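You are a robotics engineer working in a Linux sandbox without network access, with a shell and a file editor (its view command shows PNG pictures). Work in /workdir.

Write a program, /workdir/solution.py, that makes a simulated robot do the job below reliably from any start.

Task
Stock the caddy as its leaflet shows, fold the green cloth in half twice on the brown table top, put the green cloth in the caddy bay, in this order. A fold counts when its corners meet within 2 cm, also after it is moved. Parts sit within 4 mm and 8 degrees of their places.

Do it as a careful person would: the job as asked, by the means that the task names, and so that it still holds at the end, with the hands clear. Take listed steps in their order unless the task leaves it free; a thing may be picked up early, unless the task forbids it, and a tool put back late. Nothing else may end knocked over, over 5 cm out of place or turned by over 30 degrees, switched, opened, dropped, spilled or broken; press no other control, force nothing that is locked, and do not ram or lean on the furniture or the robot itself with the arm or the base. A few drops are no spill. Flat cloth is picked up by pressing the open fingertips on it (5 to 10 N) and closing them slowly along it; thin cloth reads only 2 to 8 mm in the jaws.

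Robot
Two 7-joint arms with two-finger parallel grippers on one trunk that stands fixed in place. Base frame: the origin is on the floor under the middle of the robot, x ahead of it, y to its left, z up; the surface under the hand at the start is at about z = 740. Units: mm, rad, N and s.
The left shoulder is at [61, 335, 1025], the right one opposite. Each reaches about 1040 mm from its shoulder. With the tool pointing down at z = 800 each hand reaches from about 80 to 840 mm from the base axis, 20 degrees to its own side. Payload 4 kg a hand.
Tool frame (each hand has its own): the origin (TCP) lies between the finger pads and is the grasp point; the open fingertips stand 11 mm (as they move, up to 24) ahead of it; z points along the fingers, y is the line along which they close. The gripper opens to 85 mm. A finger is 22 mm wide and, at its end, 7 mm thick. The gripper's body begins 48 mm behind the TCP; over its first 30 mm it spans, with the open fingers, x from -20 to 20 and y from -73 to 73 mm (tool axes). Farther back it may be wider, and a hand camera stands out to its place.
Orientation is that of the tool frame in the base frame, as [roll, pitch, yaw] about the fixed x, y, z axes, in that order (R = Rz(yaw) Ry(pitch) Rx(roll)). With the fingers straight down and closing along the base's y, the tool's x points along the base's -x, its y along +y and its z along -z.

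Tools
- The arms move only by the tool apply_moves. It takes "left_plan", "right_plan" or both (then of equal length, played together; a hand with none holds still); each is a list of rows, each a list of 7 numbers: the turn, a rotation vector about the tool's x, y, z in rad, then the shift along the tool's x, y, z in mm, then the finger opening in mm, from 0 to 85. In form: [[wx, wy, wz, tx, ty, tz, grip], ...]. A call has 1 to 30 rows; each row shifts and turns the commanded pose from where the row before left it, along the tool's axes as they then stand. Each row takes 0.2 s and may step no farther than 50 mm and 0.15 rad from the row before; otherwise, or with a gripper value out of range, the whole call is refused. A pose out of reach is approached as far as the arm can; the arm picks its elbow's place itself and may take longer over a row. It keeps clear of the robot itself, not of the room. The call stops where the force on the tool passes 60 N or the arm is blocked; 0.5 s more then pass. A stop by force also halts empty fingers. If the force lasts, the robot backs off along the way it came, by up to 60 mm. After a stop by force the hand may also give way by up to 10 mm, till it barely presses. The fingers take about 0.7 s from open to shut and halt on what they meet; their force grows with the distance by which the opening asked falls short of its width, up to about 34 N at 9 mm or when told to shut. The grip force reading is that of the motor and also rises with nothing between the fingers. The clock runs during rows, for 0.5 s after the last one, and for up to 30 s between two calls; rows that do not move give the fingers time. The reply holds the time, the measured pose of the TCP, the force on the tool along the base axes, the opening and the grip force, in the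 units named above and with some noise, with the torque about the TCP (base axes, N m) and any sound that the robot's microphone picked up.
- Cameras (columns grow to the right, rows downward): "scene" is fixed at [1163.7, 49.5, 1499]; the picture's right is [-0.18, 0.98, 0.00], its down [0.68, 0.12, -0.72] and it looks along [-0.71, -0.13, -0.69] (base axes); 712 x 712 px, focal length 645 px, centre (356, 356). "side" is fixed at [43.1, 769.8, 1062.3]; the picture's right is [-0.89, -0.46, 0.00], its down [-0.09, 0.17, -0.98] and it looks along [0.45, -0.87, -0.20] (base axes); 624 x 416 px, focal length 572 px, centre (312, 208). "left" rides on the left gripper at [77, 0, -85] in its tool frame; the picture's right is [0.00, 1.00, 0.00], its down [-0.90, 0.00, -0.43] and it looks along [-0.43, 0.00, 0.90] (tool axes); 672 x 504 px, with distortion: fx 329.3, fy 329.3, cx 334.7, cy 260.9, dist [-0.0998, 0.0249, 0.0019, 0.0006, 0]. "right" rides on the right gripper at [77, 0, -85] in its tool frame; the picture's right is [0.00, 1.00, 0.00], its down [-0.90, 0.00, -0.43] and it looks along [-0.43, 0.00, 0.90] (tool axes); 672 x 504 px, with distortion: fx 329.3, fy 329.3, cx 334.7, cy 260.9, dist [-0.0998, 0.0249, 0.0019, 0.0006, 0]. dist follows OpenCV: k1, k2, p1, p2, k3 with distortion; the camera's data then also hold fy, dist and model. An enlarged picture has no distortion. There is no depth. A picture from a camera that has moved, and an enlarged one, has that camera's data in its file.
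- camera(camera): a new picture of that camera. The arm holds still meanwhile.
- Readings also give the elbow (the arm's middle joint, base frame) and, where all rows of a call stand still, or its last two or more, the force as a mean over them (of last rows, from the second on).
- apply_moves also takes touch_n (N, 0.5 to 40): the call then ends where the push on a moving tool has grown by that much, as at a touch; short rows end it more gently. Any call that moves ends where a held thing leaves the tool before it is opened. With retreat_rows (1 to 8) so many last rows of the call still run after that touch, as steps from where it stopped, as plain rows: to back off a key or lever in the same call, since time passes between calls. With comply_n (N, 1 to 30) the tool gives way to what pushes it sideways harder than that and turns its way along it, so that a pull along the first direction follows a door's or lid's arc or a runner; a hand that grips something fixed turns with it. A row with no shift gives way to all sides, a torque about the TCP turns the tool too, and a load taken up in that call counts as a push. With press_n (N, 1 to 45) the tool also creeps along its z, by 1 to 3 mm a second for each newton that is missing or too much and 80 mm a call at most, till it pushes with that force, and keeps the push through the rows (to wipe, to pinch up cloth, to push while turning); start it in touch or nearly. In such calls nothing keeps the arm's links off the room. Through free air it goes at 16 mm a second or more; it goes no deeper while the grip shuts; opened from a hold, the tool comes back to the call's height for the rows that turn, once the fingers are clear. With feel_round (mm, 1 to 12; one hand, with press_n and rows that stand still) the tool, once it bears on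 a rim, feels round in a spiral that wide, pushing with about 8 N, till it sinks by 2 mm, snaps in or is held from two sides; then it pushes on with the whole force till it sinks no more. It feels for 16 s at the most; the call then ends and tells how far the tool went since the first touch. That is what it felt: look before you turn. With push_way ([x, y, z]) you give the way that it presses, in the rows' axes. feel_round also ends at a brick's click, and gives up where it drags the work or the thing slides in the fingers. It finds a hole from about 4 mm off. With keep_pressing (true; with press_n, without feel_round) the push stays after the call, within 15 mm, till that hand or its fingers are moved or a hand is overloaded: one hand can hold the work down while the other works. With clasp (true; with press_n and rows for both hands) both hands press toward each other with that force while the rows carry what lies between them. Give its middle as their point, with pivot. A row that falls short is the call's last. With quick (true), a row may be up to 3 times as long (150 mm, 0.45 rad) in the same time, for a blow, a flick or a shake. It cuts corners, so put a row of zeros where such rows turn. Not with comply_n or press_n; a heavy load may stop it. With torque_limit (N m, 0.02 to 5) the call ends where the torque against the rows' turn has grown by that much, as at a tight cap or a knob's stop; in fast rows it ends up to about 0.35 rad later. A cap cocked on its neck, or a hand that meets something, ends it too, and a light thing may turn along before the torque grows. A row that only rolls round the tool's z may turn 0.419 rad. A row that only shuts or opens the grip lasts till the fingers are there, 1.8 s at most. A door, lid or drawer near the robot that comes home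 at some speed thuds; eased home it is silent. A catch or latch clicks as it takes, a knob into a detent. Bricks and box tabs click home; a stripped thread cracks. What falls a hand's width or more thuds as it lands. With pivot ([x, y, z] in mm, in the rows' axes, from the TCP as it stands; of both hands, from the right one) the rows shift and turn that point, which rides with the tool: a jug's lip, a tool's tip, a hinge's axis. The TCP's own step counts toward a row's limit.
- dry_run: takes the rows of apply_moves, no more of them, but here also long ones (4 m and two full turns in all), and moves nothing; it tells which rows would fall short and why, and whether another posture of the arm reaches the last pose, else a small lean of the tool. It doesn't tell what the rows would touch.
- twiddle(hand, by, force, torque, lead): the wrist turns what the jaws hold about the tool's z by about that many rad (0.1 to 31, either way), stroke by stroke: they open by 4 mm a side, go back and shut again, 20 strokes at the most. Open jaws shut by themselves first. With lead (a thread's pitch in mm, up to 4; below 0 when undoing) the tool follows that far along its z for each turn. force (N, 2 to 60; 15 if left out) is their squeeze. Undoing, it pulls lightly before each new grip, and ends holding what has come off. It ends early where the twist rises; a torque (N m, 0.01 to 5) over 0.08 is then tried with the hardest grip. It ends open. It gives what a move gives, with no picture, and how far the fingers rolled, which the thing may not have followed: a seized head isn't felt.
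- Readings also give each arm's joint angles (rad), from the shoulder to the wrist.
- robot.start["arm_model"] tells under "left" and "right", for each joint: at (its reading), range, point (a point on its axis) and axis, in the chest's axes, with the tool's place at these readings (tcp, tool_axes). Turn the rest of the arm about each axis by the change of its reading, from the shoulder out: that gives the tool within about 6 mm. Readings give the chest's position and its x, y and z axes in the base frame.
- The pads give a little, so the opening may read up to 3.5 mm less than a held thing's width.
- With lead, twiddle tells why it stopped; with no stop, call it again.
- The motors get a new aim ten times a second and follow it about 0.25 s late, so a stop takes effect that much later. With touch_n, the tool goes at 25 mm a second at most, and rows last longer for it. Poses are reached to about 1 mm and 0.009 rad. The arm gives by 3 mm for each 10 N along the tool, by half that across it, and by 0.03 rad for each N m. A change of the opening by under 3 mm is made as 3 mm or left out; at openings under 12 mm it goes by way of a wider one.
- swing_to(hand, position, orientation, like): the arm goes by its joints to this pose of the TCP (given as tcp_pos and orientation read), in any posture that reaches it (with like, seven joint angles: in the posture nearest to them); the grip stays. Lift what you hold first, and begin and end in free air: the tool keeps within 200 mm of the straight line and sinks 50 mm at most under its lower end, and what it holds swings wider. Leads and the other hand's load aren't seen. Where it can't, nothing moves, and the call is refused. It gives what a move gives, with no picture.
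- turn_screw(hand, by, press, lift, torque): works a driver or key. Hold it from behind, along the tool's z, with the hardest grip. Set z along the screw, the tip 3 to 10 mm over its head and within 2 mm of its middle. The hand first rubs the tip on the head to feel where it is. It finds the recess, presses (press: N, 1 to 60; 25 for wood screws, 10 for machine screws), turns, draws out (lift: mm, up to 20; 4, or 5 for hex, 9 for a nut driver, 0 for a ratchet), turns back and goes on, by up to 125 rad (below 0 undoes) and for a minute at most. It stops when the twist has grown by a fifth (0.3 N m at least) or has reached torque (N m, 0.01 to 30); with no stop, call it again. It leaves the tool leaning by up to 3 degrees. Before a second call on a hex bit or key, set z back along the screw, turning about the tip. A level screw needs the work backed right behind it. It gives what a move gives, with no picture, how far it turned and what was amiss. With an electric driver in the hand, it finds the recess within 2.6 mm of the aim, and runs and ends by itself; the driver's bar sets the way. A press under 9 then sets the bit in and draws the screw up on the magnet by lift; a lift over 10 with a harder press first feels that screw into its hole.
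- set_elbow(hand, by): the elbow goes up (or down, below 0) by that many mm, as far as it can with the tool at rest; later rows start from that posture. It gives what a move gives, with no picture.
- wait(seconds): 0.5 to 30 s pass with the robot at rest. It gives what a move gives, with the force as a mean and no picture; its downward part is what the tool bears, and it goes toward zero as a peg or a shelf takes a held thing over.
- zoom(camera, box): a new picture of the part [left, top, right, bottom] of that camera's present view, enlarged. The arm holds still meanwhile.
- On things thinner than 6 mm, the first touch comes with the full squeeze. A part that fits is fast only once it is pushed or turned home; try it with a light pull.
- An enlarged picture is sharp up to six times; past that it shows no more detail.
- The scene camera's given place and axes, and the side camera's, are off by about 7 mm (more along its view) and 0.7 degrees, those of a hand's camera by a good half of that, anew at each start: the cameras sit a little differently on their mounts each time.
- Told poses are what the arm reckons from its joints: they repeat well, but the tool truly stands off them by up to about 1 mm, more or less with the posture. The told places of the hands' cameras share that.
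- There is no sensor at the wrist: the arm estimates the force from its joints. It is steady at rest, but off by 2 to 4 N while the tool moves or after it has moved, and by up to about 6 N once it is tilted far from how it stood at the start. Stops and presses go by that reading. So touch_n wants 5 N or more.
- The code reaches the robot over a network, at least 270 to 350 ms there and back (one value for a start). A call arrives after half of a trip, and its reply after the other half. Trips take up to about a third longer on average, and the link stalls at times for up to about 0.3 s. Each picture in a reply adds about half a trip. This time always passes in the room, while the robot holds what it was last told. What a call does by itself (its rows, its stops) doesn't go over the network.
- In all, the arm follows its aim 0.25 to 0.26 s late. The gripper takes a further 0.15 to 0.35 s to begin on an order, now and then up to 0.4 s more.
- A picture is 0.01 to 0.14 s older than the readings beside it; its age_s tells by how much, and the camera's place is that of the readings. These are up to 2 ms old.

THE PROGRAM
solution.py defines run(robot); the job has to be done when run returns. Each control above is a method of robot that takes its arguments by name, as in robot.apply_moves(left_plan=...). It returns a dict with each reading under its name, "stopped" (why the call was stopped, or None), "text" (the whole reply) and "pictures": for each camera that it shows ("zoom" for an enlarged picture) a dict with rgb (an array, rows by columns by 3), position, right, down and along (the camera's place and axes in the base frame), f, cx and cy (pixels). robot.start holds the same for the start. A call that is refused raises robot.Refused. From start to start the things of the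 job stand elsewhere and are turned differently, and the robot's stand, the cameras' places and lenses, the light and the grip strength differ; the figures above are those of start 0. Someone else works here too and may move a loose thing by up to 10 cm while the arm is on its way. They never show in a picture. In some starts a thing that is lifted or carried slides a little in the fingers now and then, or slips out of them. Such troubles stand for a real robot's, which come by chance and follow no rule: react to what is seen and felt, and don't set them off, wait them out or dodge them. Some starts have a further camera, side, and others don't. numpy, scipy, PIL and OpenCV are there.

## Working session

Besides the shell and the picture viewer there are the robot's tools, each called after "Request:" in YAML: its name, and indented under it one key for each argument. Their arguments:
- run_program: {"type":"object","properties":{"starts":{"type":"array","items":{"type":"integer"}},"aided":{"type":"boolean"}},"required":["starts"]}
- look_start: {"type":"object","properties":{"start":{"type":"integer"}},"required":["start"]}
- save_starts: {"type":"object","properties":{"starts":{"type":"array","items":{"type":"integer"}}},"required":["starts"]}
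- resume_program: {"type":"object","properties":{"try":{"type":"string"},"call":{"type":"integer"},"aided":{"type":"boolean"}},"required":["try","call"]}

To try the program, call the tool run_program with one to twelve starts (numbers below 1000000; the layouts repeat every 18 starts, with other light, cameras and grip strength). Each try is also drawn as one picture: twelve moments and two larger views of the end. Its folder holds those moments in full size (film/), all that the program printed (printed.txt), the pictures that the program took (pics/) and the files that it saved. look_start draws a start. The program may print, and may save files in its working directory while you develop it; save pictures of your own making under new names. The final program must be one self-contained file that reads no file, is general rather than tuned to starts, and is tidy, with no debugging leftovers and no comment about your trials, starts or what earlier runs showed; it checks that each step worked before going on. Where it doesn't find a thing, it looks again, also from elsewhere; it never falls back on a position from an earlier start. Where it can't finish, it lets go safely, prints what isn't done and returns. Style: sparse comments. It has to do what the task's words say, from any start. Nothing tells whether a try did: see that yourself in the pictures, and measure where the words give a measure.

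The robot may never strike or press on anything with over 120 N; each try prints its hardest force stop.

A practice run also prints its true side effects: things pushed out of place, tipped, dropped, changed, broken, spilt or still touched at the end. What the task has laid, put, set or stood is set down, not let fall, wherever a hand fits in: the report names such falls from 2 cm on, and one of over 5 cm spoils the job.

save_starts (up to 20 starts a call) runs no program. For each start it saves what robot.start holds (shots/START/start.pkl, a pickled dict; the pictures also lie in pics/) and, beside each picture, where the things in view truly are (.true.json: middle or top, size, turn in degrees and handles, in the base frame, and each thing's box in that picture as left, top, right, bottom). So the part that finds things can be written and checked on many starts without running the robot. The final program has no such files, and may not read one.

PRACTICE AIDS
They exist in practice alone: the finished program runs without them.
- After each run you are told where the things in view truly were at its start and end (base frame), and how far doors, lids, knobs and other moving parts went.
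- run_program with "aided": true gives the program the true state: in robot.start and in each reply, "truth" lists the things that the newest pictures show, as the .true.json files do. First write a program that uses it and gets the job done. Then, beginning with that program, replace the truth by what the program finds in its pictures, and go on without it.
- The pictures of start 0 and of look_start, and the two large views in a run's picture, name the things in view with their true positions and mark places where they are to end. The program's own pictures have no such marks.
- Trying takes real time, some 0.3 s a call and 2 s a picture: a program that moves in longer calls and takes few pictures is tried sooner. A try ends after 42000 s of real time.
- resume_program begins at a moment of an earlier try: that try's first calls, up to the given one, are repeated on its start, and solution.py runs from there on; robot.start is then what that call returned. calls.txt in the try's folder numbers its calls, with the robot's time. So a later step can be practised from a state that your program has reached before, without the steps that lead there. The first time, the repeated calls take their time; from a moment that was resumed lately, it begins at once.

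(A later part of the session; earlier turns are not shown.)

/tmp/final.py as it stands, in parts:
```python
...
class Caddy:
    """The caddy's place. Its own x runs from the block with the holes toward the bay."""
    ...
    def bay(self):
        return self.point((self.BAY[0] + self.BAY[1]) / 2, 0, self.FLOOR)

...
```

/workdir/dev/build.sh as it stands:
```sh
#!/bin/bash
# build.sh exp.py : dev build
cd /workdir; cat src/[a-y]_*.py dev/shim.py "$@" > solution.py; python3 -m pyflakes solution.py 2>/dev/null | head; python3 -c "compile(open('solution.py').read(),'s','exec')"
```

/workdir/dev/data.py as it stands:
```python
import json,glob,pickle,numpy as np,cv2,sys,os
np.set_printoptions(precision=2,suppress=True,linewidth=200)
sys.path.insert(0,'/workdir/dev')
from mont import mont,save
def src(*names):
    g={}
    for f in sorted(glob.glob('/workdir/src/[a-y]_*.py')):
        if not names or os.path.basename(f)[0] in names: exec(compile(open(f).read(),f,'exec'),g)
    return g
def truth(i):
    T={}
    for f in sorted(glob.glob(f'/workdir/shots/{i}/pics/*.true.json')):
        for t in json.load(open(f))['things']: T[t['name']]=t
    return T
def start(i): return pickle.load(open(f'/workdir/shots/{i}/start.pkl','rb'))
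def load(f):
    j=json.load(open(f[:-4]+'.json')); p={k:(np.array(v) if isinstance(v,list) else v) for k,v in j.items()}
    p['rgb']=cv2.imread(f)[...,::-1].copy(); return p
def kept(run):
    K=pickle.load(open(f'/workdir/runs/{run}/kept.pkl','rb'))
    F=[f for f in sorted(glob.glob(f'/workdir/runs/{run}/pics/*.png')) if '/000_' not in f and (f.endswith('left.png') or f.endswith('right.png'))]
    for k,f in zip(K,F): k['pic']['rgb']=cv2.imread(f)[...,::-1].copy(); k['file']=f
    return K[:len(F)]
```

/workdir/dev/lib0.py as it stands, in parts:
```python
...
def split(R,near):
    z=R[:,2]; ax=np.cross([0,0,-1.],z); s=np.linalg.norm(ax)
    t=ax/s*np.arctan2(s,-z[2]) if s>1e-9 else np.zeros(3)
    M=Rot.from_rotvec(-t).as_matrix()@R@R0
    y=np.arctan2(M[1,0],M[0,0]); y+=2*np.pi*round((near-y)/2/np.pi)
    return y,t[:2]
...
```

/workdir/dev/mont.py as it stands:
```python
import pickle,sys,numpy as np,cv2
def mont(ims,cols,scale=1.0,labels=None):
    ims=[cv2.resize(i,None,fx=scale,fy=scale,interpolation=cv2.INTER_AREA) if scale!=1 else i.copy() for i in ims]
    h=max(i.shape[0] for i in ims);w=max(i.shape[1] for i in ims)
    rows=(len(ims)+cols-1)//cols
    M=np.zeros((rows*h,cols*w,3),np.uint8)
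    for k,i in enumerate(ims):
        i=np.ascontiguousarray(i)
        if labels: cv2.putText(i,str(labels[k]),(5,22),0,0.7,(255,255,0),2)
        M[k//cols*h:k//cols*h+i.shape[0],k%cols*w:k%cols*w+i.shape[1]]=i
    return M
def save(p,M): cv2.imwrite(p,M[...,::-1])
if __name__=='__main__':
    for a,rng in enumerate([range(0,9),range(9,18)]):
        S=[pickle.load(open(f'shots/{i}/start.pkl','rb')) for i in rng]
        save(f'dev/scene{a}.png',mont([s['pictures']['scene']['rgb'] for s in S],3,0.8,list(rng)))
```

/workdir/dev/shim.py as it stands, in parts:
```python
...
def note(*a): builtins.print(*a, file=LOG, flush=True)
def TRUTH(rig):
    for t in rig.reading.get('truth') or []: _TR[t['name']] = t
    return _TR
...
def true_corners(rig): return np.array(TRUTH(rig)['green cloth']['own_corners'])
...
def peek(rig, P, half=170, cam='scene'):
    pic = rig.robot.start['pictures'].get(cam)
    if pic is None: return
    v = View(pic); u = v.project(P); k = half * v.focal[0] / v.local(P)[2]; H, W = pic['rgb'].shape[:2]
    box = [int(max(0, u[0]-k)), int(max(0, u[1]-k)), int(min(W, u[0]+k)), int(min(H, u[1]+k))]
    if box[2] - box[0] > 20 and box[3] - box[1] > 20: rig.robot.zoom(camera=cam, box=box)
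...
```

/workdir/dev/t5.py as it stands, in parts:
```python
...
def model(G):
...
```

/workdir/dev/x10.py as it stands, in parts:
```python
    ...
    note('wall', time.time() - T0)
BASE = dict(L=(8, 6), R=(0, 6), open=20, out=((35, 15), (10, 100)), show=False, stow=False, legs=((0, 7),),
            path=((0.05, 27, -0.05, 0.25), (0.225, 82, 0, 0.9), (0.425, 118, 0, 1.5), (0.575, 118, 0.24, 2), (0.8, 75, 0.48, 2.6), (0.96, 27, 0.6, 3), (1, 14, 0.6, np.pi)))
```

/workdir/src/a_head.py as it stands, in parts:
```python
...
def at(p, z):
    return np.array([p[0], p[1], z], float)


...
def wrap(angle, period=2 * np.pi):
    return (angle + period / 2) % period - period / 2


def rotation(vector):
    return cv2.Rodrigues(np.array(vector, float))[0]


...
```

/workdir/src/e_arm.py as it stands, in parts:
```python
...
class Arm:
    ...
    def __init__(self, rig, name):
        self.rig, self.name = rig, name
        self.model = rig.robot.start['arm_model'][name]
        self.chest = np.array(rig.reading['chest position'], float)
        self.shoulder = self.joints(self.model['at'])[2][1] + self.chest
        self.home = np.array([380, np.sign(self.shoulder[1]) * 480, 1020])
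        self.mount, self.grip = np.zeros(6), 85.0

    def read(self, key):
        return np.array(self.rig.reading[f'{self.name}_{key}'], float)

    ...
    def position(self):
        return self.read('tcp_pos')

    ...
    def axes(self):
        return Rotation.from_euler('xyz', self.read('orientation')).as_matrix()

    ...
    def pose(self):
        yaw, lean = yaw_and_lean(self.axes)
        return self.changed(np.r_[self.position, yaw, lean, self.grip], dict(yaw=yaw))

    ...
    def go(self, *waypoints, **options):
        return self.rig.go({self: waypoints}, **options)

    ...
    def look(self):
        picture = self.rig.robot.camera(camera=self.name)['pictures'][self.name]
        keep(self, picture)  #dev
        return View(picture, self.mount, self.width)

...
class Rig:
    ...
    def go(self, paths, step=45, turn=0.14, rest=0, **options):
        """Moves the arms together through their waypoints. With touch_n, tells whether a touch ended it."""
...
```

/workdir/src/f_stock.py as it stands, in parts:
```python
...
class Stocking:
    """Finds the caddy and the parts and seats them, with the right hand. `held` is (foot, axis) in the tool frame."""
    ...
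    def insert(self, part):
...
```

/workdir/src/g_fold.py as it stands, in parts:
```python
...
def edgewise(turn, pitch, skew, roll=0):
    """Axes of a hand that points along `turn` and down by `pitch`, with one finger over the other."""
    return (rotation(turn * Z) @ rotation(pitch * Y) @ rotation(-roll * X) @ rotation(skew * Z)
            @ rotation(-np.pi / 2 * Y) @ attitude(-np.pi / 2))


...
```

```bash
cd /workdir && cat runs/033_*/printed.txt; ls runs/033_start320/pics/*.png | tail -12 | xargs -n1 basename | tr '\n' ' '; ls runs/033_start320/film; tail -32 runs/033_start320/calls.txt | tr '\n' ';'; python3 - <<'EOF'
import sys; sys.path.insert(0,'dev')
from data import *
F=sorted(glob.glob('runs/033_start320/pics/*.png'))[-6:]
save('dev/a.png',mont([cv2.imread(f)[...,::-1] for f in F],3,0.95,[f.split('/')[-1] for f in F]))
EOF
```

```text
079_left.png 083_left.png 084_right.png 100_left.png 102_left.png 106_right.png 128_left.png 131_left.png 140_left.png 143_right.png 153_right.png 160_right.png 00_0s.png
01_26s.png
02_46s.png
03_64s.png
04_81s.png
05_99s.png
06_111s.png
07_138s.png
08_165s.png
09_209s.png
10_248s.png
11_289s.png
100 214.7 s apply_moves;101 216.3 s apply_moves;102 218.7 s apply_moves;103 219.0 s camera;104 220.7 s apply_moves;105 221.0 s camera;106 223.1 s apply_moves;107 224.7 s apply_moves;108 226.1 s apply_moves;109 228.9 s apply_moves;110 230.0 s apply_moves;111 231.6 s apply_moves;112 233.4 s apply_moves;113 233.7 s camera;114 236.9 s apply_moves;115 241.3 s apply_moves;116 241.6 s camera;117 247.9 s apply_moves;118 249.3 s apply_moves;119 254.1 s apply_moves;120 257.4 s apply_moves;121 259.8 s apply_moves;122 264.7 s apply_moves;123 268.5 s apply_moves;124 268.8 s camera;125 274.7 s apply_moves;126 276.5 s apply_moves;127 279.2 s apply_moves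;128 281.0 s apply_moves;129 284.0 s apply_moves;130 284.2 s camera;131 288.4 s apply_moves;
```

View /workdir/dev/a.png

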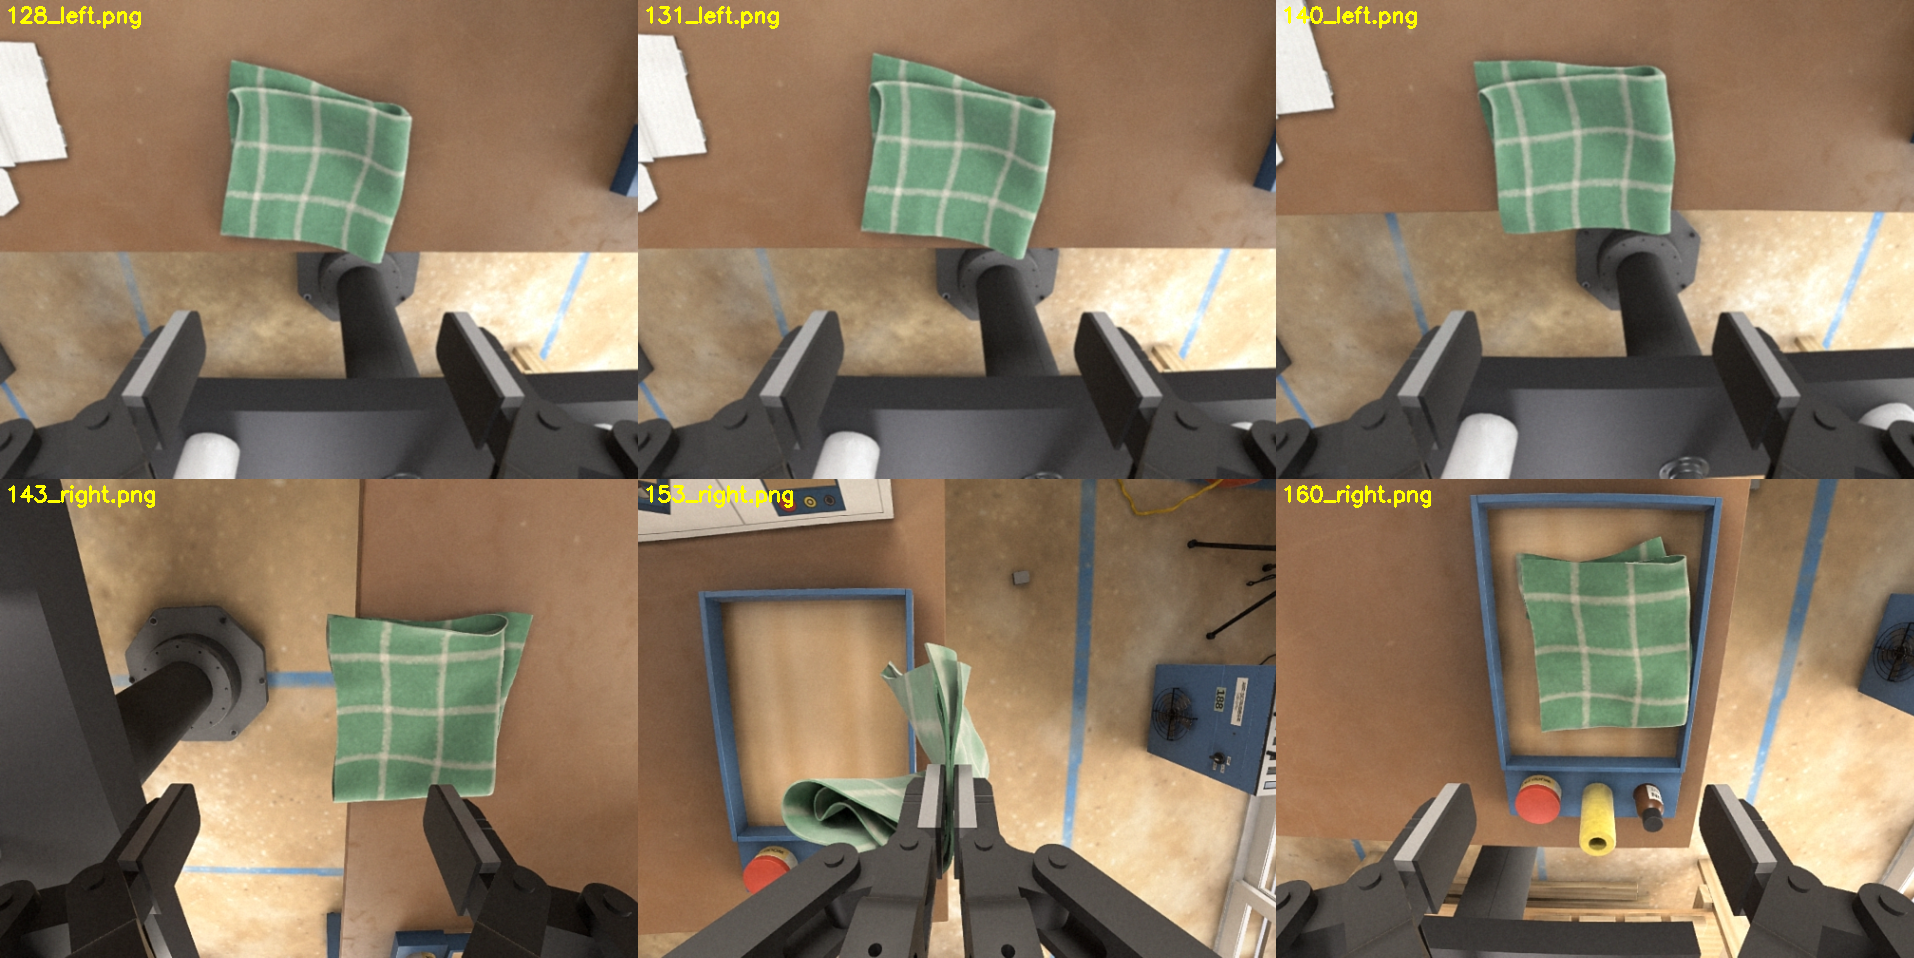

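```bash
cd /workdir && python3 - <<'EOF'
import pickle,glob,json,numpy as np
f=sorted(glob.glob('shots/*/start.pkl'))[0]; s=pickle.load(open(f,'rb'))
conv=lambda o: o.tolist() if isinstance(o,np.ndarray) else o
open('dev/model.py','w').write('MODEL = '+repr(json.loads(json.dumps(s['arm_model'],default=conv)))+'\n')
EOF
cat > dev/x12.py <<'EOF'
def resumed(robot):
    s = robot.start; s.setdefault('arm_model', MODEL)
    r = robot.camera(camera='scene'); s['pictures'] = {'scene': r['pictures']['scene']}
    rig = Rig(robot); rig.reading = r; rig.right.grip = 0
    t = TRUTH(rig)['blue caddy']; st = Stocking(rig); st.caddy = Caddy(*t['centre'][:2], np.radians(t['yaw'] + 90))
    return rig, st

def show(rig, tag, pic=True):
    arm = rig.right; tip = arm.position + 24 * arm.axes[:, 2]
    if pic: peek(rig, tip + 20 * X, 110)
    note(tag, 'tip', tip.round(), (true_corners(rig) - at(tip, 746)).round().astype(int).tolist(), 'wall', round(time.time() - T0))

def run(robot):
    rig, st = resumed(robot); arm, caddy, length = rig.right, st.caddy, 127
    skew = np.arcsin(max(caddy.bay[0] - 620, 0) / 334)
    note('resumed', rig.reading['time_s'], caddy.pose, skew)
    def over_bay(left, z, tilt, share):
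        along = wrap(caddy.pose[2], np.pi)
        return dict(tip=caddy.bay + rotation(along * Z) @ [share * 31, left, z], axes=edgewise(along - np.pi / 2, np.pi / 2 - tilt, skew))
    show(rig, 'begin'); arm.look()
    if arm.position[2] > 900:
        path = ((-122, 215, 0.1, 0.3), (-122, 160, 0.1, 0.3), (-90, 125, 0.25, 0.5), (-50, 95, 0.45, 0.7), (0, 63, 0.55, 0.9), (45, 32, 0.55, 1), (length - 88, 14, 0.55, 1))
        for a, b in ((0, 3), (3, 4), (4, 5), (5, 6), (6, 7)):
            arm.go(*[over_bay(*p) for p in path[a:b]], step=15); show(rig, f'leg{b}'); arm.look()
    arm.go(dict(grip=22), rest=2); show(rig, 'open'); arm.look()
    arm.go(dict(by=-35 * arm.axes[:, 2]), step=12); show(rig, 'back'); arm.look()
    arm.go(dict(by=10 * Y + 70 * Z), step=12); show(rig, 'up'); arm.look()
EOF
dev/build.sh dev/model.py dev/x12.py; grep -h "^laid\|^over \|^bay" runs/030_*/log.txt | cut -c1-100 | paste - - - | cut -c1-320 | head -12
```

```text
over [[659, -438, 991], [651, -437, 986], [651, -393, 976], [653, -408, 983]] [ 9 17 32 45 48 29] 99	laid [[684, -256, 792], [675, -261, 791], [680, -230, 766], [674, -235, 772]] [10 10 31 40 37 32] 79	bay [[686, -227, 750], [676, -232, 752], [684, -224, 747], [679, -224, 748]] [11  5  8 12  5  9] 783
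over [[716, -325, 989], [716, -330, 965], [722, -319, 977], [721, -326, 980]] [25  8 10 17 15 16] 98	laid [[724, -148, 787], [725, -162, 767], [722, -136, 768], [728, -150, 778]] [24 18 10 26 23 17] 78	bay [[725, -125, 750], [724, -150, 753], [725, -125, 747], [723, -125, 748]] [25  2  3 26  3 26] 769
over [[579, -458, 990], [571, -463, 985], [575, -454, 977], [568, -458, 979]] [11  8 16 13 14  8] 99	laid [[610, -281, 782], [601, -300, 787], [600, -274, 767], [601, -289, 775]] [22 17 14 33 19 16] 78	bay [[612, -259, 747], [601, -264, 752], [607, -264, 747], [600, -265, 748]] [13  7 13  8  7  4] 784
over [[627, -389, 985], [621, -392, 979], [625, -382, 972], [621, -387, 975]] [ 9  7 12 13 15  6] 98	laid [[625, -222, 787], [618, -229, 786], [617, -201, 769], [620, -219, 774]] [10 19 14 33 29 16] 78	bay [[619, -186, 750], [613, -195, 752], [618, -190, 747], [612, -191, 748]] [11  6  9  9  5  6] 770
over [[605, -492, 986], [598, -493, 986], [607, -476, 979], [603, -486, 982]] [ 7 11  7 20 18  9] 98	laid [[631, -310, 779], [622, -314, 786], [625, -295, 766], [627, -311, 778]] [12 20  4 28 21 10] 78	bay [[630, -289, 749], [622, -291, 752], [631, -288, 747], [625, -288, 749]] [ 9  6  5 11  2  5] 777
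over [[695, -337, 982], [686, -345, 982], [696, -327, 968], [692, -337, 971]] [12 11 11 25 17 15] 98	laid [[724, -157, 768], [722, -174, 779], [728, -159, 759], [720, -163, 764]] [20 10  8 26 10 19] 78	bay [[730, -149, 750], [720, -153, 752], [731, -156, 747], [726, -157, 748]] [11  5  9 12  8  8] 789
over [[671, -443, 988], [667, -446, 984], [668, -434, 980], [662, -440, 983]] [ 6  9 11 13 12  8] 98	laid [[704, -270, 785], [699, -277, 785], [694, -256, 767], [694, -270, 779]] [ 9 18 12 28 25 10] 78	bay [[708, -252, 747], [702, -257, 752], [698, -249, 747], [695, -251, 749]] [ 9  4 13 10 10 10] 785
over [[688, -489, 989], [679, -494, 984], [689, -478, 981], [685, -488, 984]] [11 11  6 19 14  8] 98	laid [[718, -313, 784], [711, -322, 781], [714, -302, 767], [715, -315, 777]] [12 16  8 25 21  9] 78	bay [[720, -296, 749], [710, -302, 753], [717, -294, 747], [713, -295, 749]] [12  5  7 12  4  9] 777
over [[764, -393, 987], [755, -397, 984], [764, -373, 976], [760, -381, 979]] [10  9 15 27 23 17] 98	laid [[786, -220, 788], [775, -228, 788], [783, -200, 770], [781, -211, 776]] [14 13 16 34 27 22] 78	bay [[782, -184, 750], [774, -192, 752], [782, -188, 747], [777, -188, 748]] [11  5  7 10  5  6] 782
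over [[588, -374, 987], [581, -376, 982], [599, -366, 976], [594, -371, 978]] [ 9  7 11 21 17 14] 98	laid [[610, -200, 781], [603, -209, 780], [611, -184, 767], [606, -190, 770]] [11  8 15 29 21 22] 78	bay [[604, -172, 750], [601, -183, 753], [613, -176, 747], [609, -177, 749]] [12  5  7 15 10 11] 786
over [[660, -425, 991], [651, -426, 984], [655, -413, 983], [650, -422, 985]] [11 10 12 14 15  4] 99	laid [[692, -252, 785], [682, -257, 782], [680, -235, 768], [680, -252, 781]] [12 21 13 26 27  5] 78	bay [[695, -231, 749], [682, -235, 752], [686, -228, 747], [681, -228, 749]] [14  5 14  9 10  8] 769
over [[644, -480, 987], [637, -484, 983], [642, -470, 979], [639, -480, 982]] [ 9 11  7 15 13  5] 98	laid [[665, -304, 782], [656, -324, 785], [658, -295, 767], [659, -307, 776]] [22 15  9 34 19 19] 78	bay [[663, -286, 750], [654, -293, 752], [661, -287, 747], [655, -287, 748]] [12  6  8 10  4  7] 777
```

Request:
resume_program:
  try: "033_start320"
  call: 124
  aided: true

```text
start 320: the program crashed; ended at 270 s after 1 calls; force stops 0; side effects: wiping cloth is still touched; picture: runs/034_start320/film.png
truly, at the start (base frame, mm): blue caddy middle [668.0, -265.0, 773.0], turned -90.0 degrees; filler tub middle [498.0, -110.0, 761.0], turned -163.0 degrees; roller sleeve middle [829.0, -106.0, 778.0], turned -6.0 degrees; stain bottle middle [622.0, -122.0, 773.0], turned 12.0 degrees; green cloth middle [609.0, 202.0, 741.0], its own corners [[465.0, 0.0, 741.0], [769.0, 27.0, 741.0], [745.0, 391.0, 741.0], [441.0, 364.0, 741.0]], 100% lying open; brown table top top [780.0, 275.0, 740.0], turned -90.0 degrees; caddy bay top [703.0, -266.0, 746.0], turned -90.0 degrees
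truly, at the end (base frame, mm): blue caddy middle [668.0, -265.0, 773.0], turned -90.0 degrees; filler tub middle [541.0, -205.0, 767.0], turned 113.0 degrees; roller sleeve middle [539.0, -270.0, 800.0], turned -22.0 degrees; stain bottle middle [539.0, -327.0, 779.0], turned 27.0 degrees; green cloth middle [695.0, -387.0, 888.0], its own corners [[765.0, -378.0, 978.0], [759.0, -389.0, 979.0], [759.0, -381.0, 962.0], [753.0, -386.0, 962.0]], 10% lying open; brown table top top [780.0, 275.0, 740.0], turned -90.0 degrees; caddy bay top [703.0, -266.0, 746.0], turned -90.0 degrees; white mailer right front ear middle [505.0, 510.0, 741.0], turned to -0.0 degrees (shut 90.0, open 0.0); white mailer front wall middle [504.0, 620.0, 741.0], turned to 0.0 degrees (shut 90.0, open 0.0); white mailer right wall top middle [590.0, 469.0, 741.0], turned to 0.0 degrees (shut 90.0, open 0.0); white mailer right outer wall middle [590.0, 502.0, 741.0], turned to -0.0 degrees (shut 90.0, open 0.0); white mailer right inner wall middle [590.0, 437.0, 741.0], turned to 0.0 degrees (shut 90.0, open 0.0); white mailer middle [590.0, 620.0, 741.0], turned -90.0 degrees; leaflet middle [983.0, -131.0, 873.0], turned -85.0 degrees; white mailer right back ear middle [674.0, 510.0, 741.0], turned to 0.0 degrees (shut 90.0, open 0.0); white mailer back wall middle [676.0, 620.0, 741.0], turned to -0.0 degrees (shut 90.0, open 0.0)
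truly, parts that move: white mailer right front ear turns from 90 (shut) to 0 (open) degrees: -0 at the start, -0 to -0 on the way, -0 at the end; white mailer front wall turns from 90 (shut) to 0 (open) degrees: 0 at the start, 0 to 0 on the way, 0 at the end; white mailer right wall top turns from 90 (shut) to 0 (open) degrees: 0 at the start, 0 to 0 on the way, 0 at the end; white mailer right outer wall turns from 90 (shut) to 0 (open) degrees: -0 at the start, -0 to -0 on the way, -0 at the end; white mailer right inner wall turns from 90 (shut) to 0 (open) degrees: 0 at the start, 0 to 0 on the way, 0 at the end; white mailer right back ear turns from 90 (shut) to 0 (open) degrees: 0 at the start, 0 to 0 on the way, 0 at the end; white mailer back wall turns from 90 (shut) to 0 (open) degrees: -0 at the start, -0 to -0 on the way, -0 at the end; white mailer right lid wing turns from 90 (shut) to 0 (open) degrees: 0 at the start, 0 to 0 on the way, 0 at the end
Traceback (most recent call last):
  File "solution.py", line 1561, in run
    note('resumed', rig.reading['time_s'], caddy.pose, skew)
                    ~~~~~~~~~~~^^^^^^^^^^
KeyError: 'time_s'
```

```bash
cd /workdir && python3 - <<'EOF'
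p='dev/x12.py'; s=open(p).read()
s=s.replace("""    r = robot.camera(camera='scene'); s['pictures'] = {'scene': r['pictures']['scene']}
    rig = Rig(robot); rig.reading = r; rig.right.grip = 0
""","""    r = robot.camera(camera='scene'); s.update(robot.wait(seconds=0.5)); s['pictures'] = {'scene': r['pictures']['scene']}
    s.setdefault('chest position', [0, 0, 1025])
    for t in r.get('truth') or []: _TR[t['name']] = t
    rig = Rig(robot); rig.right.grip = 0
""")
open(p,'w').write(s)
EOF
dev/build.sh dev/model.py dev/x12.py
```

```text
(no output)
```

Request:
resume_program:
  try: "033_start320"
  call: 124
  aided: true

```text
start 320: the program ran to its end; ended at 294 s after 28 calls; force stops 0; side effects: none; picture: runs/035_start320/film.png
truly, at the start (base frame, mm): blue caddy middle [668.0, -265.0, 773.0], turned -90.0 degrees; filler tub middle [498.0, -110.0, 761.0], turned -163.0 degrees; roller sleeve middle [829.0, -106.0, 778.0], turned -6.0 degrees; stain bottle middle [622.0, -122.0, 773.0], turned 12.0 degrees; green cloth middle [609.0, 202.0, 741.0], its own corners [[465.0, 0.0, 741.0], [769.0, 27.0, 741.0], [745.0, 391.0, 741.0], [441.0, 364.0, 741.0]], 100% lying open; brown table top top [780.0, 275.0, 740.0], turned -90.0 degrees; caddy bay top [703.0, -266.0, 746.0], turned -90.0 degrees
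truly, at the end (base frame, mm): blue caddy middle [668.0, -265.0, 773.0], turned -90.0 degrees; filler tub middle [541.0, -205.0, 767.0], turned 113.0 degrees; roller sleeve middle [539.0, -270.0, 800.0], turned -22.0 degrees; stain bottle middle [539.0, -327.0, 779.0], turned 27.0 degrees; green cloth middle [706.0, -280.0, 755.0], its own corners [[790.0, -196.0, 747.0], [782.0, -199.0, 751.0], [784.0, -207.0, 747.0], [777.0, -209.0, 749.0]], 25% lying open; brown table top top [780.0, 275.0, 740.0], turned -90.0 degrees; caddy bay top [703.0, -266.0, 746.0], turned -90.0 degrees; leaflet middle [983.0, -131.0, 873.0], turned -85.0 degrees; white mailer right front ear middle [505.0, 510.0, 741.0], turned to -0.0 degrees (shut 90.0, open 0.0); white mailer front wall middle [504.0, 620.0, 741.0], turned to 0.0 degrees (shut 90.0, open 0.0); white mailer right wall top middle [590.0, 469.0, 741.0], turned to 0.0 degrees (shut 90.0, open 0.0); white mailer right outer wall middle [590.0, 502.0, 741.0], turned to -0.0 degrees (shut 90.0, open 0.0); white mailer right inner wall middle [590.0, 437.0, 741.0], turned to 0.0 degrees (shut 90.0, open 0.0); white mailer middle [590.0, 620.0, 741.0], turned -90.0 degrees; white mailer left front ear middle [505.0, 730.0, 741.0], turned to -0.0 degrees (shut 90.0, open 0.0); white mailer right back ear middle [674.0, 510.0, 741.0], turned to 0.0 degrees (shut 90.0, open 0.0)
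truly, parts that move: white mailer right front ear turns from 90 (shut) to 0 (open) degrees: -0 at the start, -0 to -0 on the way, -0 at the end; white mailer front wall turns from 90 (shut) to 0 (open) degrees: 0 at the start, 0 to 0 on the way, 0 at the end; white mailer right wall top turns from 90 (shut) to 0 (open) degrees: 0 at the start, 0 to 0 on the way, 0 at the end; white mailer right outer wall turns from 90 (shut) to 0 (open) degrees: -0 at the start, -0 to -0 on the way, -0 at the end; white mailer right inner wall turns from 90 (shut) to 0 (open) degrees: 0 at the start, 0 to 0 on the way, 0 at the end; white mailer left front ear turns from 90 (shut) to 0 (open) degrees: -0 at the start, -0 to -0 on the way, -0 at the end; white mailer left outer wall turns from 90 (shut) to 0 (open) degrees: -0 at the start, -0 to -0 on the way, -0 at the end; white mailer right back ear turns from 90 (shut) to 0 (open) degrees: 0 at the start, 0 to 0 on the way, 0 at the end
```

```bash
cd /workdir && cat runs/035_start320/log.txt; cat > dev/t50.py <<'EOF'
import sys; sys.path.insert(0,'dev')
from data import *
r=glob.glob(f'runs/{sys.argv[1]}_*')[0]
F=[f for f in sorted(glob.glob(r+'/pics/*.png')) if 'zoom' in f or 'right' in f]; F=[f for f in F if '/000_' not in f]
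def fit(f):
    im=cv2.imread(f)[...,::-1]
    if 'right' in f: im=im[90:450,155:515]
    return cv2.resize(im,(380,380),interpolation=cv2.INTER_AREA)
a,b=int(sys.argv[2]),int(sys.argv[3])
Zs=[f for f in F if 'zoom' in f][a:b]; Rs=[f for f in F if 'right' in f][a:b]
save('dev/a.png',mont([fit(f) for f in Zs+Rs],len(Zs),1,[f.split('/')[-1] for f in Zs+Rs]))
EOF
python3 dev/t50.py 035 3 8
```

```text
resumed 270.6 [ 668. -265.    0.] 0.25144357136084083
begin tip [ 711. -388.  960.] [[54, 10, 232], [48, -1, 233], [48, 7, 216], [42, 2, 216]] wall 57
leg3 tip [ 718. -355.  871.] [[53, 15, 141], [48, 3, 144], [37, 27, 126], [42, 2, 128]] wall 152
leg4 tip [ 725. -315.  841.] [[53, 18, 105], [48, 6, 113], [36, 26, 87], [42, 4, 96]] wall 209
leg5 tip [ 731. -265.  809.] [[54, 16, 72], [48, 7, 79], [35, 23, 52], [41, 4, 63]] wall 281
leg6 tip [ 734. -219.  778.] [[53, 18, 41], [47, 9, 50], [47, 12, 30], [40, 7, 31]] wall 352
leg7 tip [ 734. -226.  760.] [[51, 22, 19], [47, 10, 31], [46, 15, 10], [38, 9, 13]] wall 410
open tip [ 734. -226.  760.] [[52, 32, 7], [46, 26, 18], [48, 19, 5], [41, 17, 7]] wall 477
back tip [ 726. -208.  789.] [[64, 12, 1], [56, 9, 5], [58, 1, 1], [51, -1, 3]] wall 518
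up tip [ 726. -199.  859.] [[64, 3, 1], [56, 0, 5], [58, -8, 1], [51, -10, 3]] wall 531
```

View /workdir/dev/a.png

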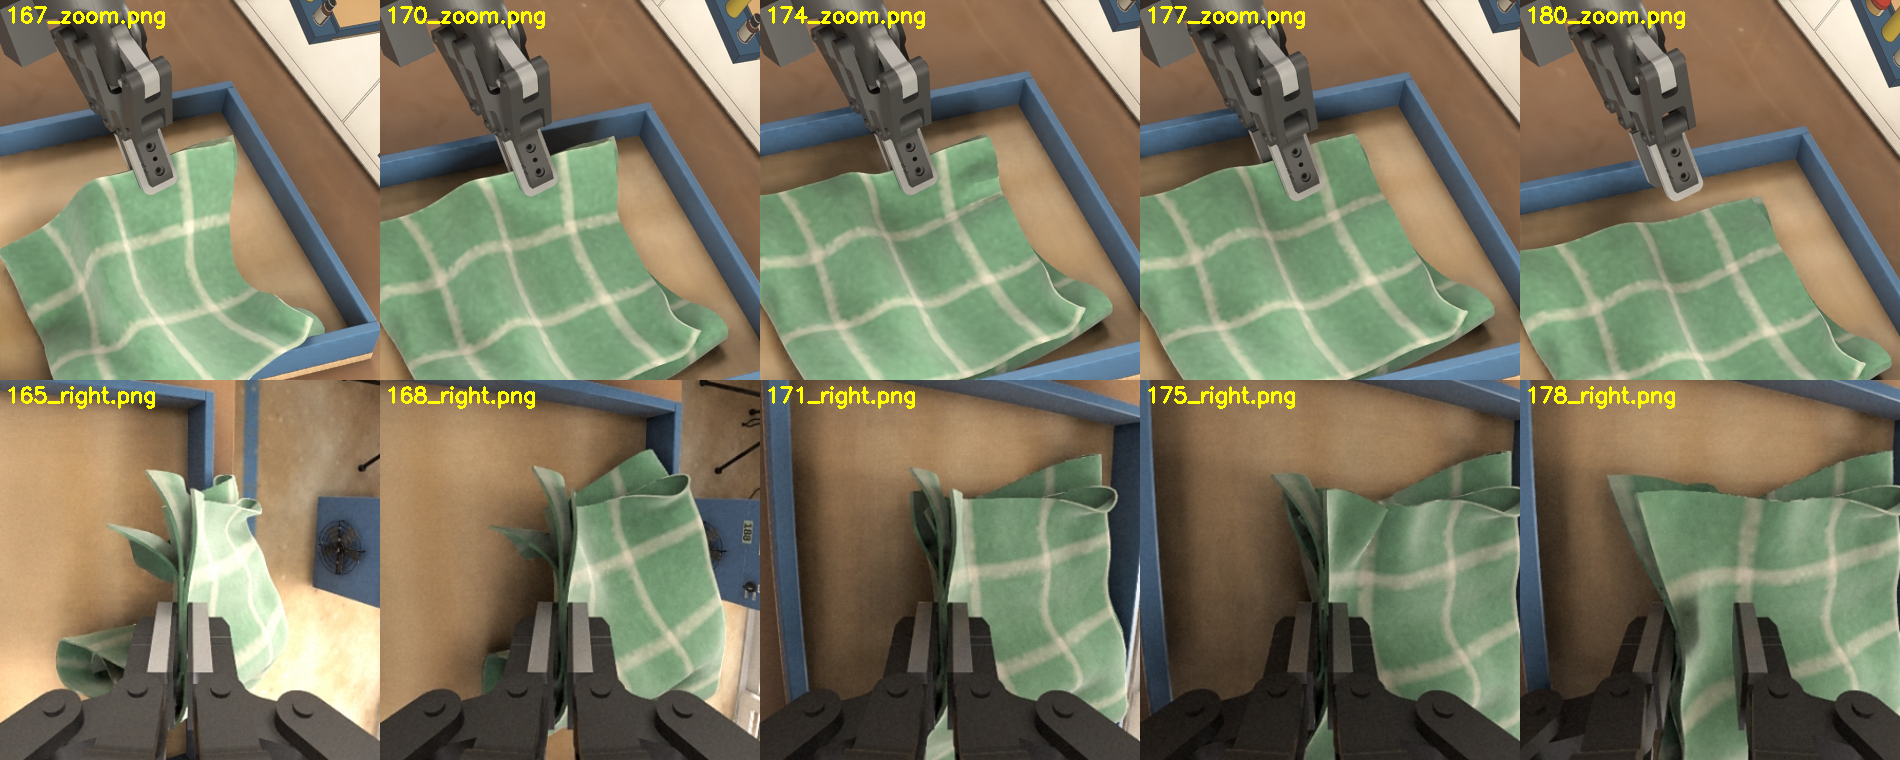

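```bash
cd /workdir && python3 - <<'EOF'
p='dev/x12.py'; s=open(p).read()
s=s.replace("((0, 3), (3, 4), (4, 5), (5, 6), (6, 7))","((0, 7),)").replace("    show(rig, 'begin'); arm.look()\n","    show(rig, 'begin', False)\n")
open(p,'w').write(s)
EOF
dev/build.sh dev/model.py dev/x12.py
```

```text
(no output)
```

Request:
resume_program:
  try: "033_start320"
  call: 124
  aided: true

```text
start 320: the program ran to its end; ended at 285 s after 14 calls; force stops 0; side effects: none; picture: runs/036_start320/film.png
truly, at the start (base frame, mm): blue caddy middle [668.0, -265.0, 773.0], turned -90.0 degrees; filler tub middle [498.0, -110.0, 761.0], turned -163.0 degrees; roller sleeve middle [829.0, -106.0, 778.0], turned -6.0 degrees; stain bottle middle [622.0, -122.0, 773.0], turned 12.0 degrees; green cloth middle [609.0, 202.0, 741.0], its own corners [[465.0, 0.0, 741.0], [769.0, 27.0, 741.0], [745.0, 391.0, 741.0], [441.0, 364.0, 741.0]], 100% lying open; brown table top top [780.0, 275.0, 740.0], turned -90.0 degrees; caddy bay top [703.0, -266.0, 746.0], turned -90.0 degrees
truly, at the end (base frame, mm): blue caddy middle [668.0, -265.0, 773.0], turned -90.0 degrees; filler tub middle [541.0, -205.0, 767.0], turned 113.0 degrees; roller sleeve middle [539.0, -270.0, 800.0], turned -22.0 degrees; stain bottle middle [539.0, -327.0, 779.0], turned 27.0 degrees; green cloth middle [708.0, -279.0, 755.0], its own corners [[788.0, -192.0, 747.0], [781.0, -196.0, 753.0], [781.0, -200.0, 747.0], [774.0, -203.0, 749.0]], 25% lying open; brown table top top [780.0, 275.0, 740.0], turned -90.0 degrees; caddy bay top [703.0, -266.0, 746.0], turned -90.0 degrees; leaflet middle [983.0, -131.0, 873.0], turned -85.0 degrees; white mailer right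 front ear middle [505.0, 510.0, 741.0], turned to -0.0 degrees (shut 90.0, open 0.0); white mailer front wall middle [504.0, 620.0, 741.0], turned to 0.0 degrees (shut 90.0, open 0.0); white mailer right wall top middle [590.0, 469.0, 741.0], turned to 0.0 degrees (shut 90.0, open 0.0); white mailer right outer wall middle [590.0, 502.0, 741.0], turned to -0.0 degrees (shut 90.0, open 0.0); white mailer right inner wall middle [590.0, 437.0, 741.0], turned to 0.0 degrees (shut 90.0, open 0.0); white mailer middle [590.0, 620.0, 741.0], turned -90.0 degrees; white mailer left front ear middle [505.0, 730.0, 741.0], turned to -0.0 degrees (shut 90.0, open 0.0); white mailer right back ear middle [674.0, 510.0, 741.0], turned to 0.0 degrees (shut 90.0, open 0.0)
truly, parts that move: white mailer right front ear turns from 90 (shut) to 0 (open) degrees: -0 at the start, -0 to -0 on the way, -0 at the end; white mailer front wall turns from 90 (shut) to 0 (open) degrees: 0 at the start, 0 to 0 on the way, 0 at the end; white mailer right wall top turns from 90 (shut) to 0 (open) degrees: 0 at the start, 0 to 0 on the way, 0 at the end; white mailer right outer wall turns from 90 (shut) to 0 (open) degrees: -0 at the start, -0 to -0 on the way, -0 at the end; white mailer right inner wall turns from 90 (shut) to 0 (open) degrees: 0 at the start, 0 to 0 on the way, 0 at the end; white mailer left front ear turns from 90 (shut) to 0 (open) degrees: -0 at the start, -0 to -0 on the way, -0 at the end; white mailer left outer wall turns from 90 (shut) to 0 (open) degrees: -0 at the start, -0 to -0 on the way, -0 at the end; white mailer right back ear turns from 90 (shut) to 0 (open) degrees: 0 at the start, 0 to 0 on the way, 0 at the end
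```

```bash
cd /workdir && cat runs/036_start320/log.txt; python3 dev/t50.py 036 0 4
```

```text
resumed 270.7 [ 668. -265.    0.] 0.25144357136084083
begin tip [ 711. -388.  960.] [[54, 10, 232], [48, -1, 233], [48, 7, 216], [42, 2, 216]] wall 48
leg7 tip [ 735. -226.  760.] [[54, 13, 24], [46, 4, 35], [42, 21, 13], [37, 1, 24]] wall 190
open tip [ 735. -226.  761.] [[48, 34, 5], [44, 28, 18], [44, 25, 7], [36, 22, 8]] wall 252
back tip [ 726. -208.  789.] [[62, 16, 1], [55, 12, 7], [55, 8, 1], [48, 5, 3]] wall 287
up tip [ 726. -198.  860.] [[62, 6, 1], [55, 2, 7], [55, -2, 1], [48, -5, 3]] wall 301
```

Request:
resume_program:
  try: "033_start320"
  call: 125
  aided: true

```text
start 320: the program ran to its end; ended at 285 s after 11 calls; force stops 0; side effects: none; picture: runs/037_start320/film.png
truly, at the start (base frame, mm): blue caddy middle [668.0, -265.0, 773.0], turned -90.0 degrees; filler tub middle [498.0, -110.0, 761.0], turned -163.0 degrees; roller sleeve middle [829.0, -106.0, 778.0], turned -6.0 degrees; stain bottle middle [622.0, -122.0, 773.0], turned 12.0 degrees; green cloth middle [609.0, 202.0, 741.0], its own corners [[465.0, 0.0, 741.0], [769.0, 27.0, 741.0], [745.0, 391.0, 741.0], [441.0, 364.0, 741.0]], 100% lying open; brown table top top [780.0, 275.0, 740.0], turned -90.0 degrees; caddy bay top [703.0, -266.0, 746.0], turned -90.0 degrees
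truly, at the end (base frame, mm): blue caddy middle [668.0, -265.0, 773.0], turned -90.0 degrees; filler tub middle [541.0, -205.0, 767.0], turned 113.0 degrees; roller sleeve middle [539.0, -270.0, 800.0], turned -22.0 degrees; stain bottle middle [539.0, -327.0, 779.0], turned 27.0 degrees; green cloth middle [705.0, -280.0, 755.0], its own corners [[789.0, -195.0, 747.0], [783.0, -201.0, 753.0], [732.0, -200.0, 747.0], [776.0, -208.0, 749.0]], 25% lying open; brown table top top [780.0, 275.0, 740.0], turned -90.0 degrees; caddy bay top [703.0, -266.0, 746.0], turned -90.0 degrees; leaflet middle [983.0, -131.0, 873.0], turned -85.0 degrees; white mailer right front ear middle [505.0, 510.0, 741.0], turned to -0.0 degrees (shut 90.0, open 0.0); white mailer front wall middle [504.0, 620.0, 741.0], turned to 0.0 degrees (shut 90.0, open 0.0); white mailer right wall top middle [590.0, 469.0, 741.0], turned to 0.0 degrees (shut 90.0, open 0.0); white mailer right outer wall middle [590.0, 502.0, 741.0], turned to -0.0 degrees (shut 90.0, open 0.0); white mailer right inner wall middle [590.0, 437.0, 741.0], turned to 0.0 degrees (shut 90.0, open 0.0); white mailer middle [590.0, 620.0, 741.0], turned -90.0 degrees; white mailer left front ear middle [505.0, 730.0, 741.0], turned to -0.0 degrees (shut 90.0, open 0.0); white mailer right back ear middle [674.0, 510.0, 741.0], turned to 0.0 degrees (shut 90.0, open 0.0)
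truly, parts that move: white mailer right front ear turns from 90 (shut) to 0 (open) degrees: -0 at the start, -0 to -0 on the way, -0 at the end; white mailer front wall turns from 90 (shut) to 0 (open) degrees: 0 at the start, 0 to 0 on the way, 0 at the end; white mailer right wall top turns from 90 (shut) to 0 (open) degrees: 0 at the start, 0 to 0 on the way, 0 at the end; white mailer right outer wall turns from 90 (shut) to 0 (open) degrees: -0 at the start, -0 to -0 on the way, -0 at the end; white mailer right inner wall turns from 90 (shut) to 0 (open) degrees: 0 at the start, 0 to 0 on the way, 0 at the end; white mailer left front ear turns from 90 (shut) to 0 (open) degrees: -0 at the start, -0 to -0 on the way, -0 at the end; white mailer left outer wall turns from 90 (shut) to 0 (open) degrees: -0 at the start, -0 to -0 on the way, -0 at the end; white mailer back wall turns from 90 (shut) to 0 (open) degrees: -0 at the start, -0 to -0 on the way, -0 at the end
```

```bash
cd /workdir && cat runs/037_start320/log.txt; python3 - <<'EOF'
import sys; sys.path.insert(0,'dev')
from data import *
F=[f for f in sorted(glob.glob('runs/037_start320/pics/*.png')) if 'right' in f and '/000_' not in f][-4:]
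save('dev/a.png',mont([cv2.resize(cv2.imread(f)[130:400,225:465,::-1],None,fx=2,fy=2,interpolation=cv2.INTER_CUBIC) for f in F],4,0.95,[f.split('/')[-1] for f in F]))
EOF
```

```text
resumed 276.4 [ 668. -265.    0.] 0.25144357136084083
begin tip [ 734. -227.  760.] [[52, 20, 22], [47, 11, 31], [-3, 22, 12], [38, 10, 14]] wall 166
open tip [ 734. -227.  760.] [[51, 32, 5], [48, 25, 15], [-2, 26, 3], [41, 18, 7]] wall 205
back tip [ 725. -209.  789.] [[64, 14, 1], [58, 8, 7], [7, 9, 1], [51, 1, 3]] wall 244
up tip [ 725. -199.  859.] [[64, 4, 1], [58, -2, 7], [7, -1, 1], [51, -9, 3]] wall 256
```

View /workdir/dev/a.png

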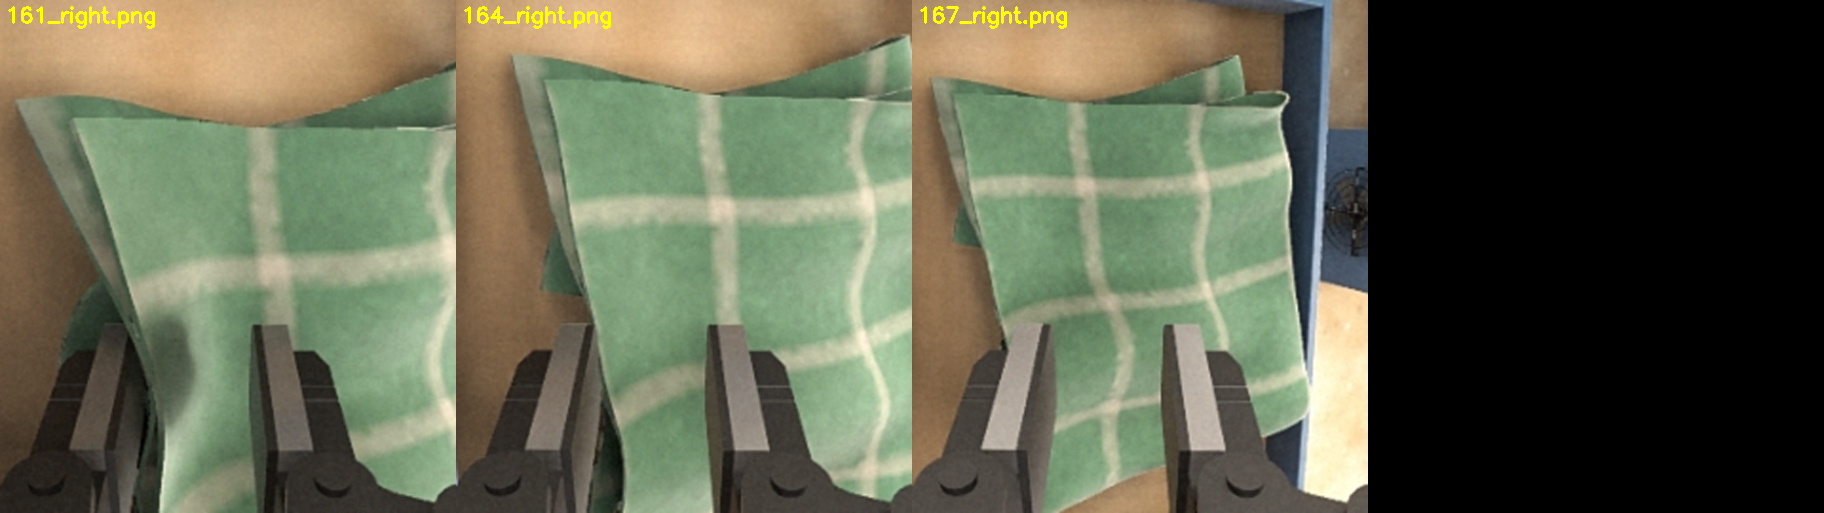

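```bash
cd /workdir && cp src/g_fold.py dev/g_fold_033.py && sed -n '/def take_pile/,$p' src/g_fold.py
```

```text
    def take_pile(self, left_over):
        """The right hand clamps all four layers near the corners. Gives the fingertips' place and the hand's skew."""
        arm, more = self.rig.right, 3 * (3 - left_over)
        sheet, _, point = self.bring_out(4, self.INSET, 0, 21 + more, 31 + more)
        self.rig.left.park()
        skew = np.arcsin(max(point[1] - 170, self.stocking.caddy.bay[0] - 620, 0) / 334)
        tip = self.clamp(sheet, point, self.turn, skew)
        if left_over and not 1.3 < arm.width - self.two_layers < 5:
            raise Mishap('the four layers are not flat in the jaws')
        return tip, skew

    def stow(self):
        """Lets the pile hang from its free edges, turns it along the bay, and draws it in over the right wall."""
        arm, length = self.rig.right, 127
        rig = self.rig  #dev
        tip, skew = self.retried(self.take_pile)
        side = self.own(tip)[1]

        def hold(tip, tilt, turn):
            return dict(tip=tip, axes=edgewise(turn, np.pi / 2 - tilt, skew))

        def over_bay(left, z, tilt, share):
            caddy = self.stocking.caddy
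            along = wrap(caddy.pose[2], np.pi)
            return hold(caddy.bay + rotation(along * Z) @ [share * (81 - self.INSET), left, z], tilt, along - np.pi / 2)

        arm.go(*[hold(self.point(0.9 * length * (1 - np.cos(a)), side, 746 + (length + 5) * np.sin(a)),
                      min(1.65 - a, 1.1), self.turn) for a in np.linspace(0.2, 1.5, 6)], step=20)
        start, entry = self.point(0.85 * length, side, 961), over_bay(170, 215, 0.1, 0.3)
        arm.go(hold(start + 0.1 * (entry['tip'] - start), 0.1, self.turn), step=20, rest=3)
        gaps(rig, 'hung')  #dev
        arm.go(entry, step=25, turn=0.1, rest=3)
        arm.go(over_bay(-122, 215, 0.1, 0.3), step=25, rest=3)
        self.check_held([arm])
        view = arm.look()
        if not self.stocking.refit([view]):
            self.stocking.refit([view], spot_caddy([view]))
        gaps(rig, 'over'); peek(rig, self.stocking.caddy.bay + 100 * Z, 190)  #dev
        path = ((-122, 215, 0.1, 0.3), (-122, 160, 0.1, 0.3), (-90, 125, 0.25, 0.5), (-50, 95, 0.45, 0.7),
                (0, 63, 0.55, 0.9), (45, 32, 0.55, 1), (length - 88, 14, 0.55, 1))
        arm.go(*[over_bay(*p) for p in path], step=15)
        gaps(rig, 'laid'); note('  force', arm.read('contact_force')); peek(rig, self.stocking.caddy.bay + 100 * Z, 190)  #dev
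        arm.go(dict(grip=22), rest=2)
        arm.go(dict(by=-35 * arm.axes[:, 2]), dict(by=10 * Y + 70 * Z), step=12)
        gaps(rig, 'bay')  #dev
        arm.go(dict(grip=85))
        self.check_stowed()

    def check_stowed(self):
        caddy = self.stocking.caddy
        sheet = Sheet(self.rig.right.look_at(caddy.bay, np.pi, 320), caddy.bay, Caddy.FLOOR + 8)
        own = caddy.own(sheet.points) - caddy.own(caddy.bay)
        inside = (abs(own[:, :2]) < np.add([(Caddy.BAY[1] - Caddy.BAY[0]) / 2, Caddy.BAY[2]], 5)).all(1).mean()
        note('inbay', sheet.area, round(inside, 3), own.min(0), own.max(0))  #dev
        if inside < 0.95 or not 0.7 < 4 * sheet.area / CLOTH.prod() < 1.25:
            raise Failed('the cloth does not lie neatly in the bay')
```

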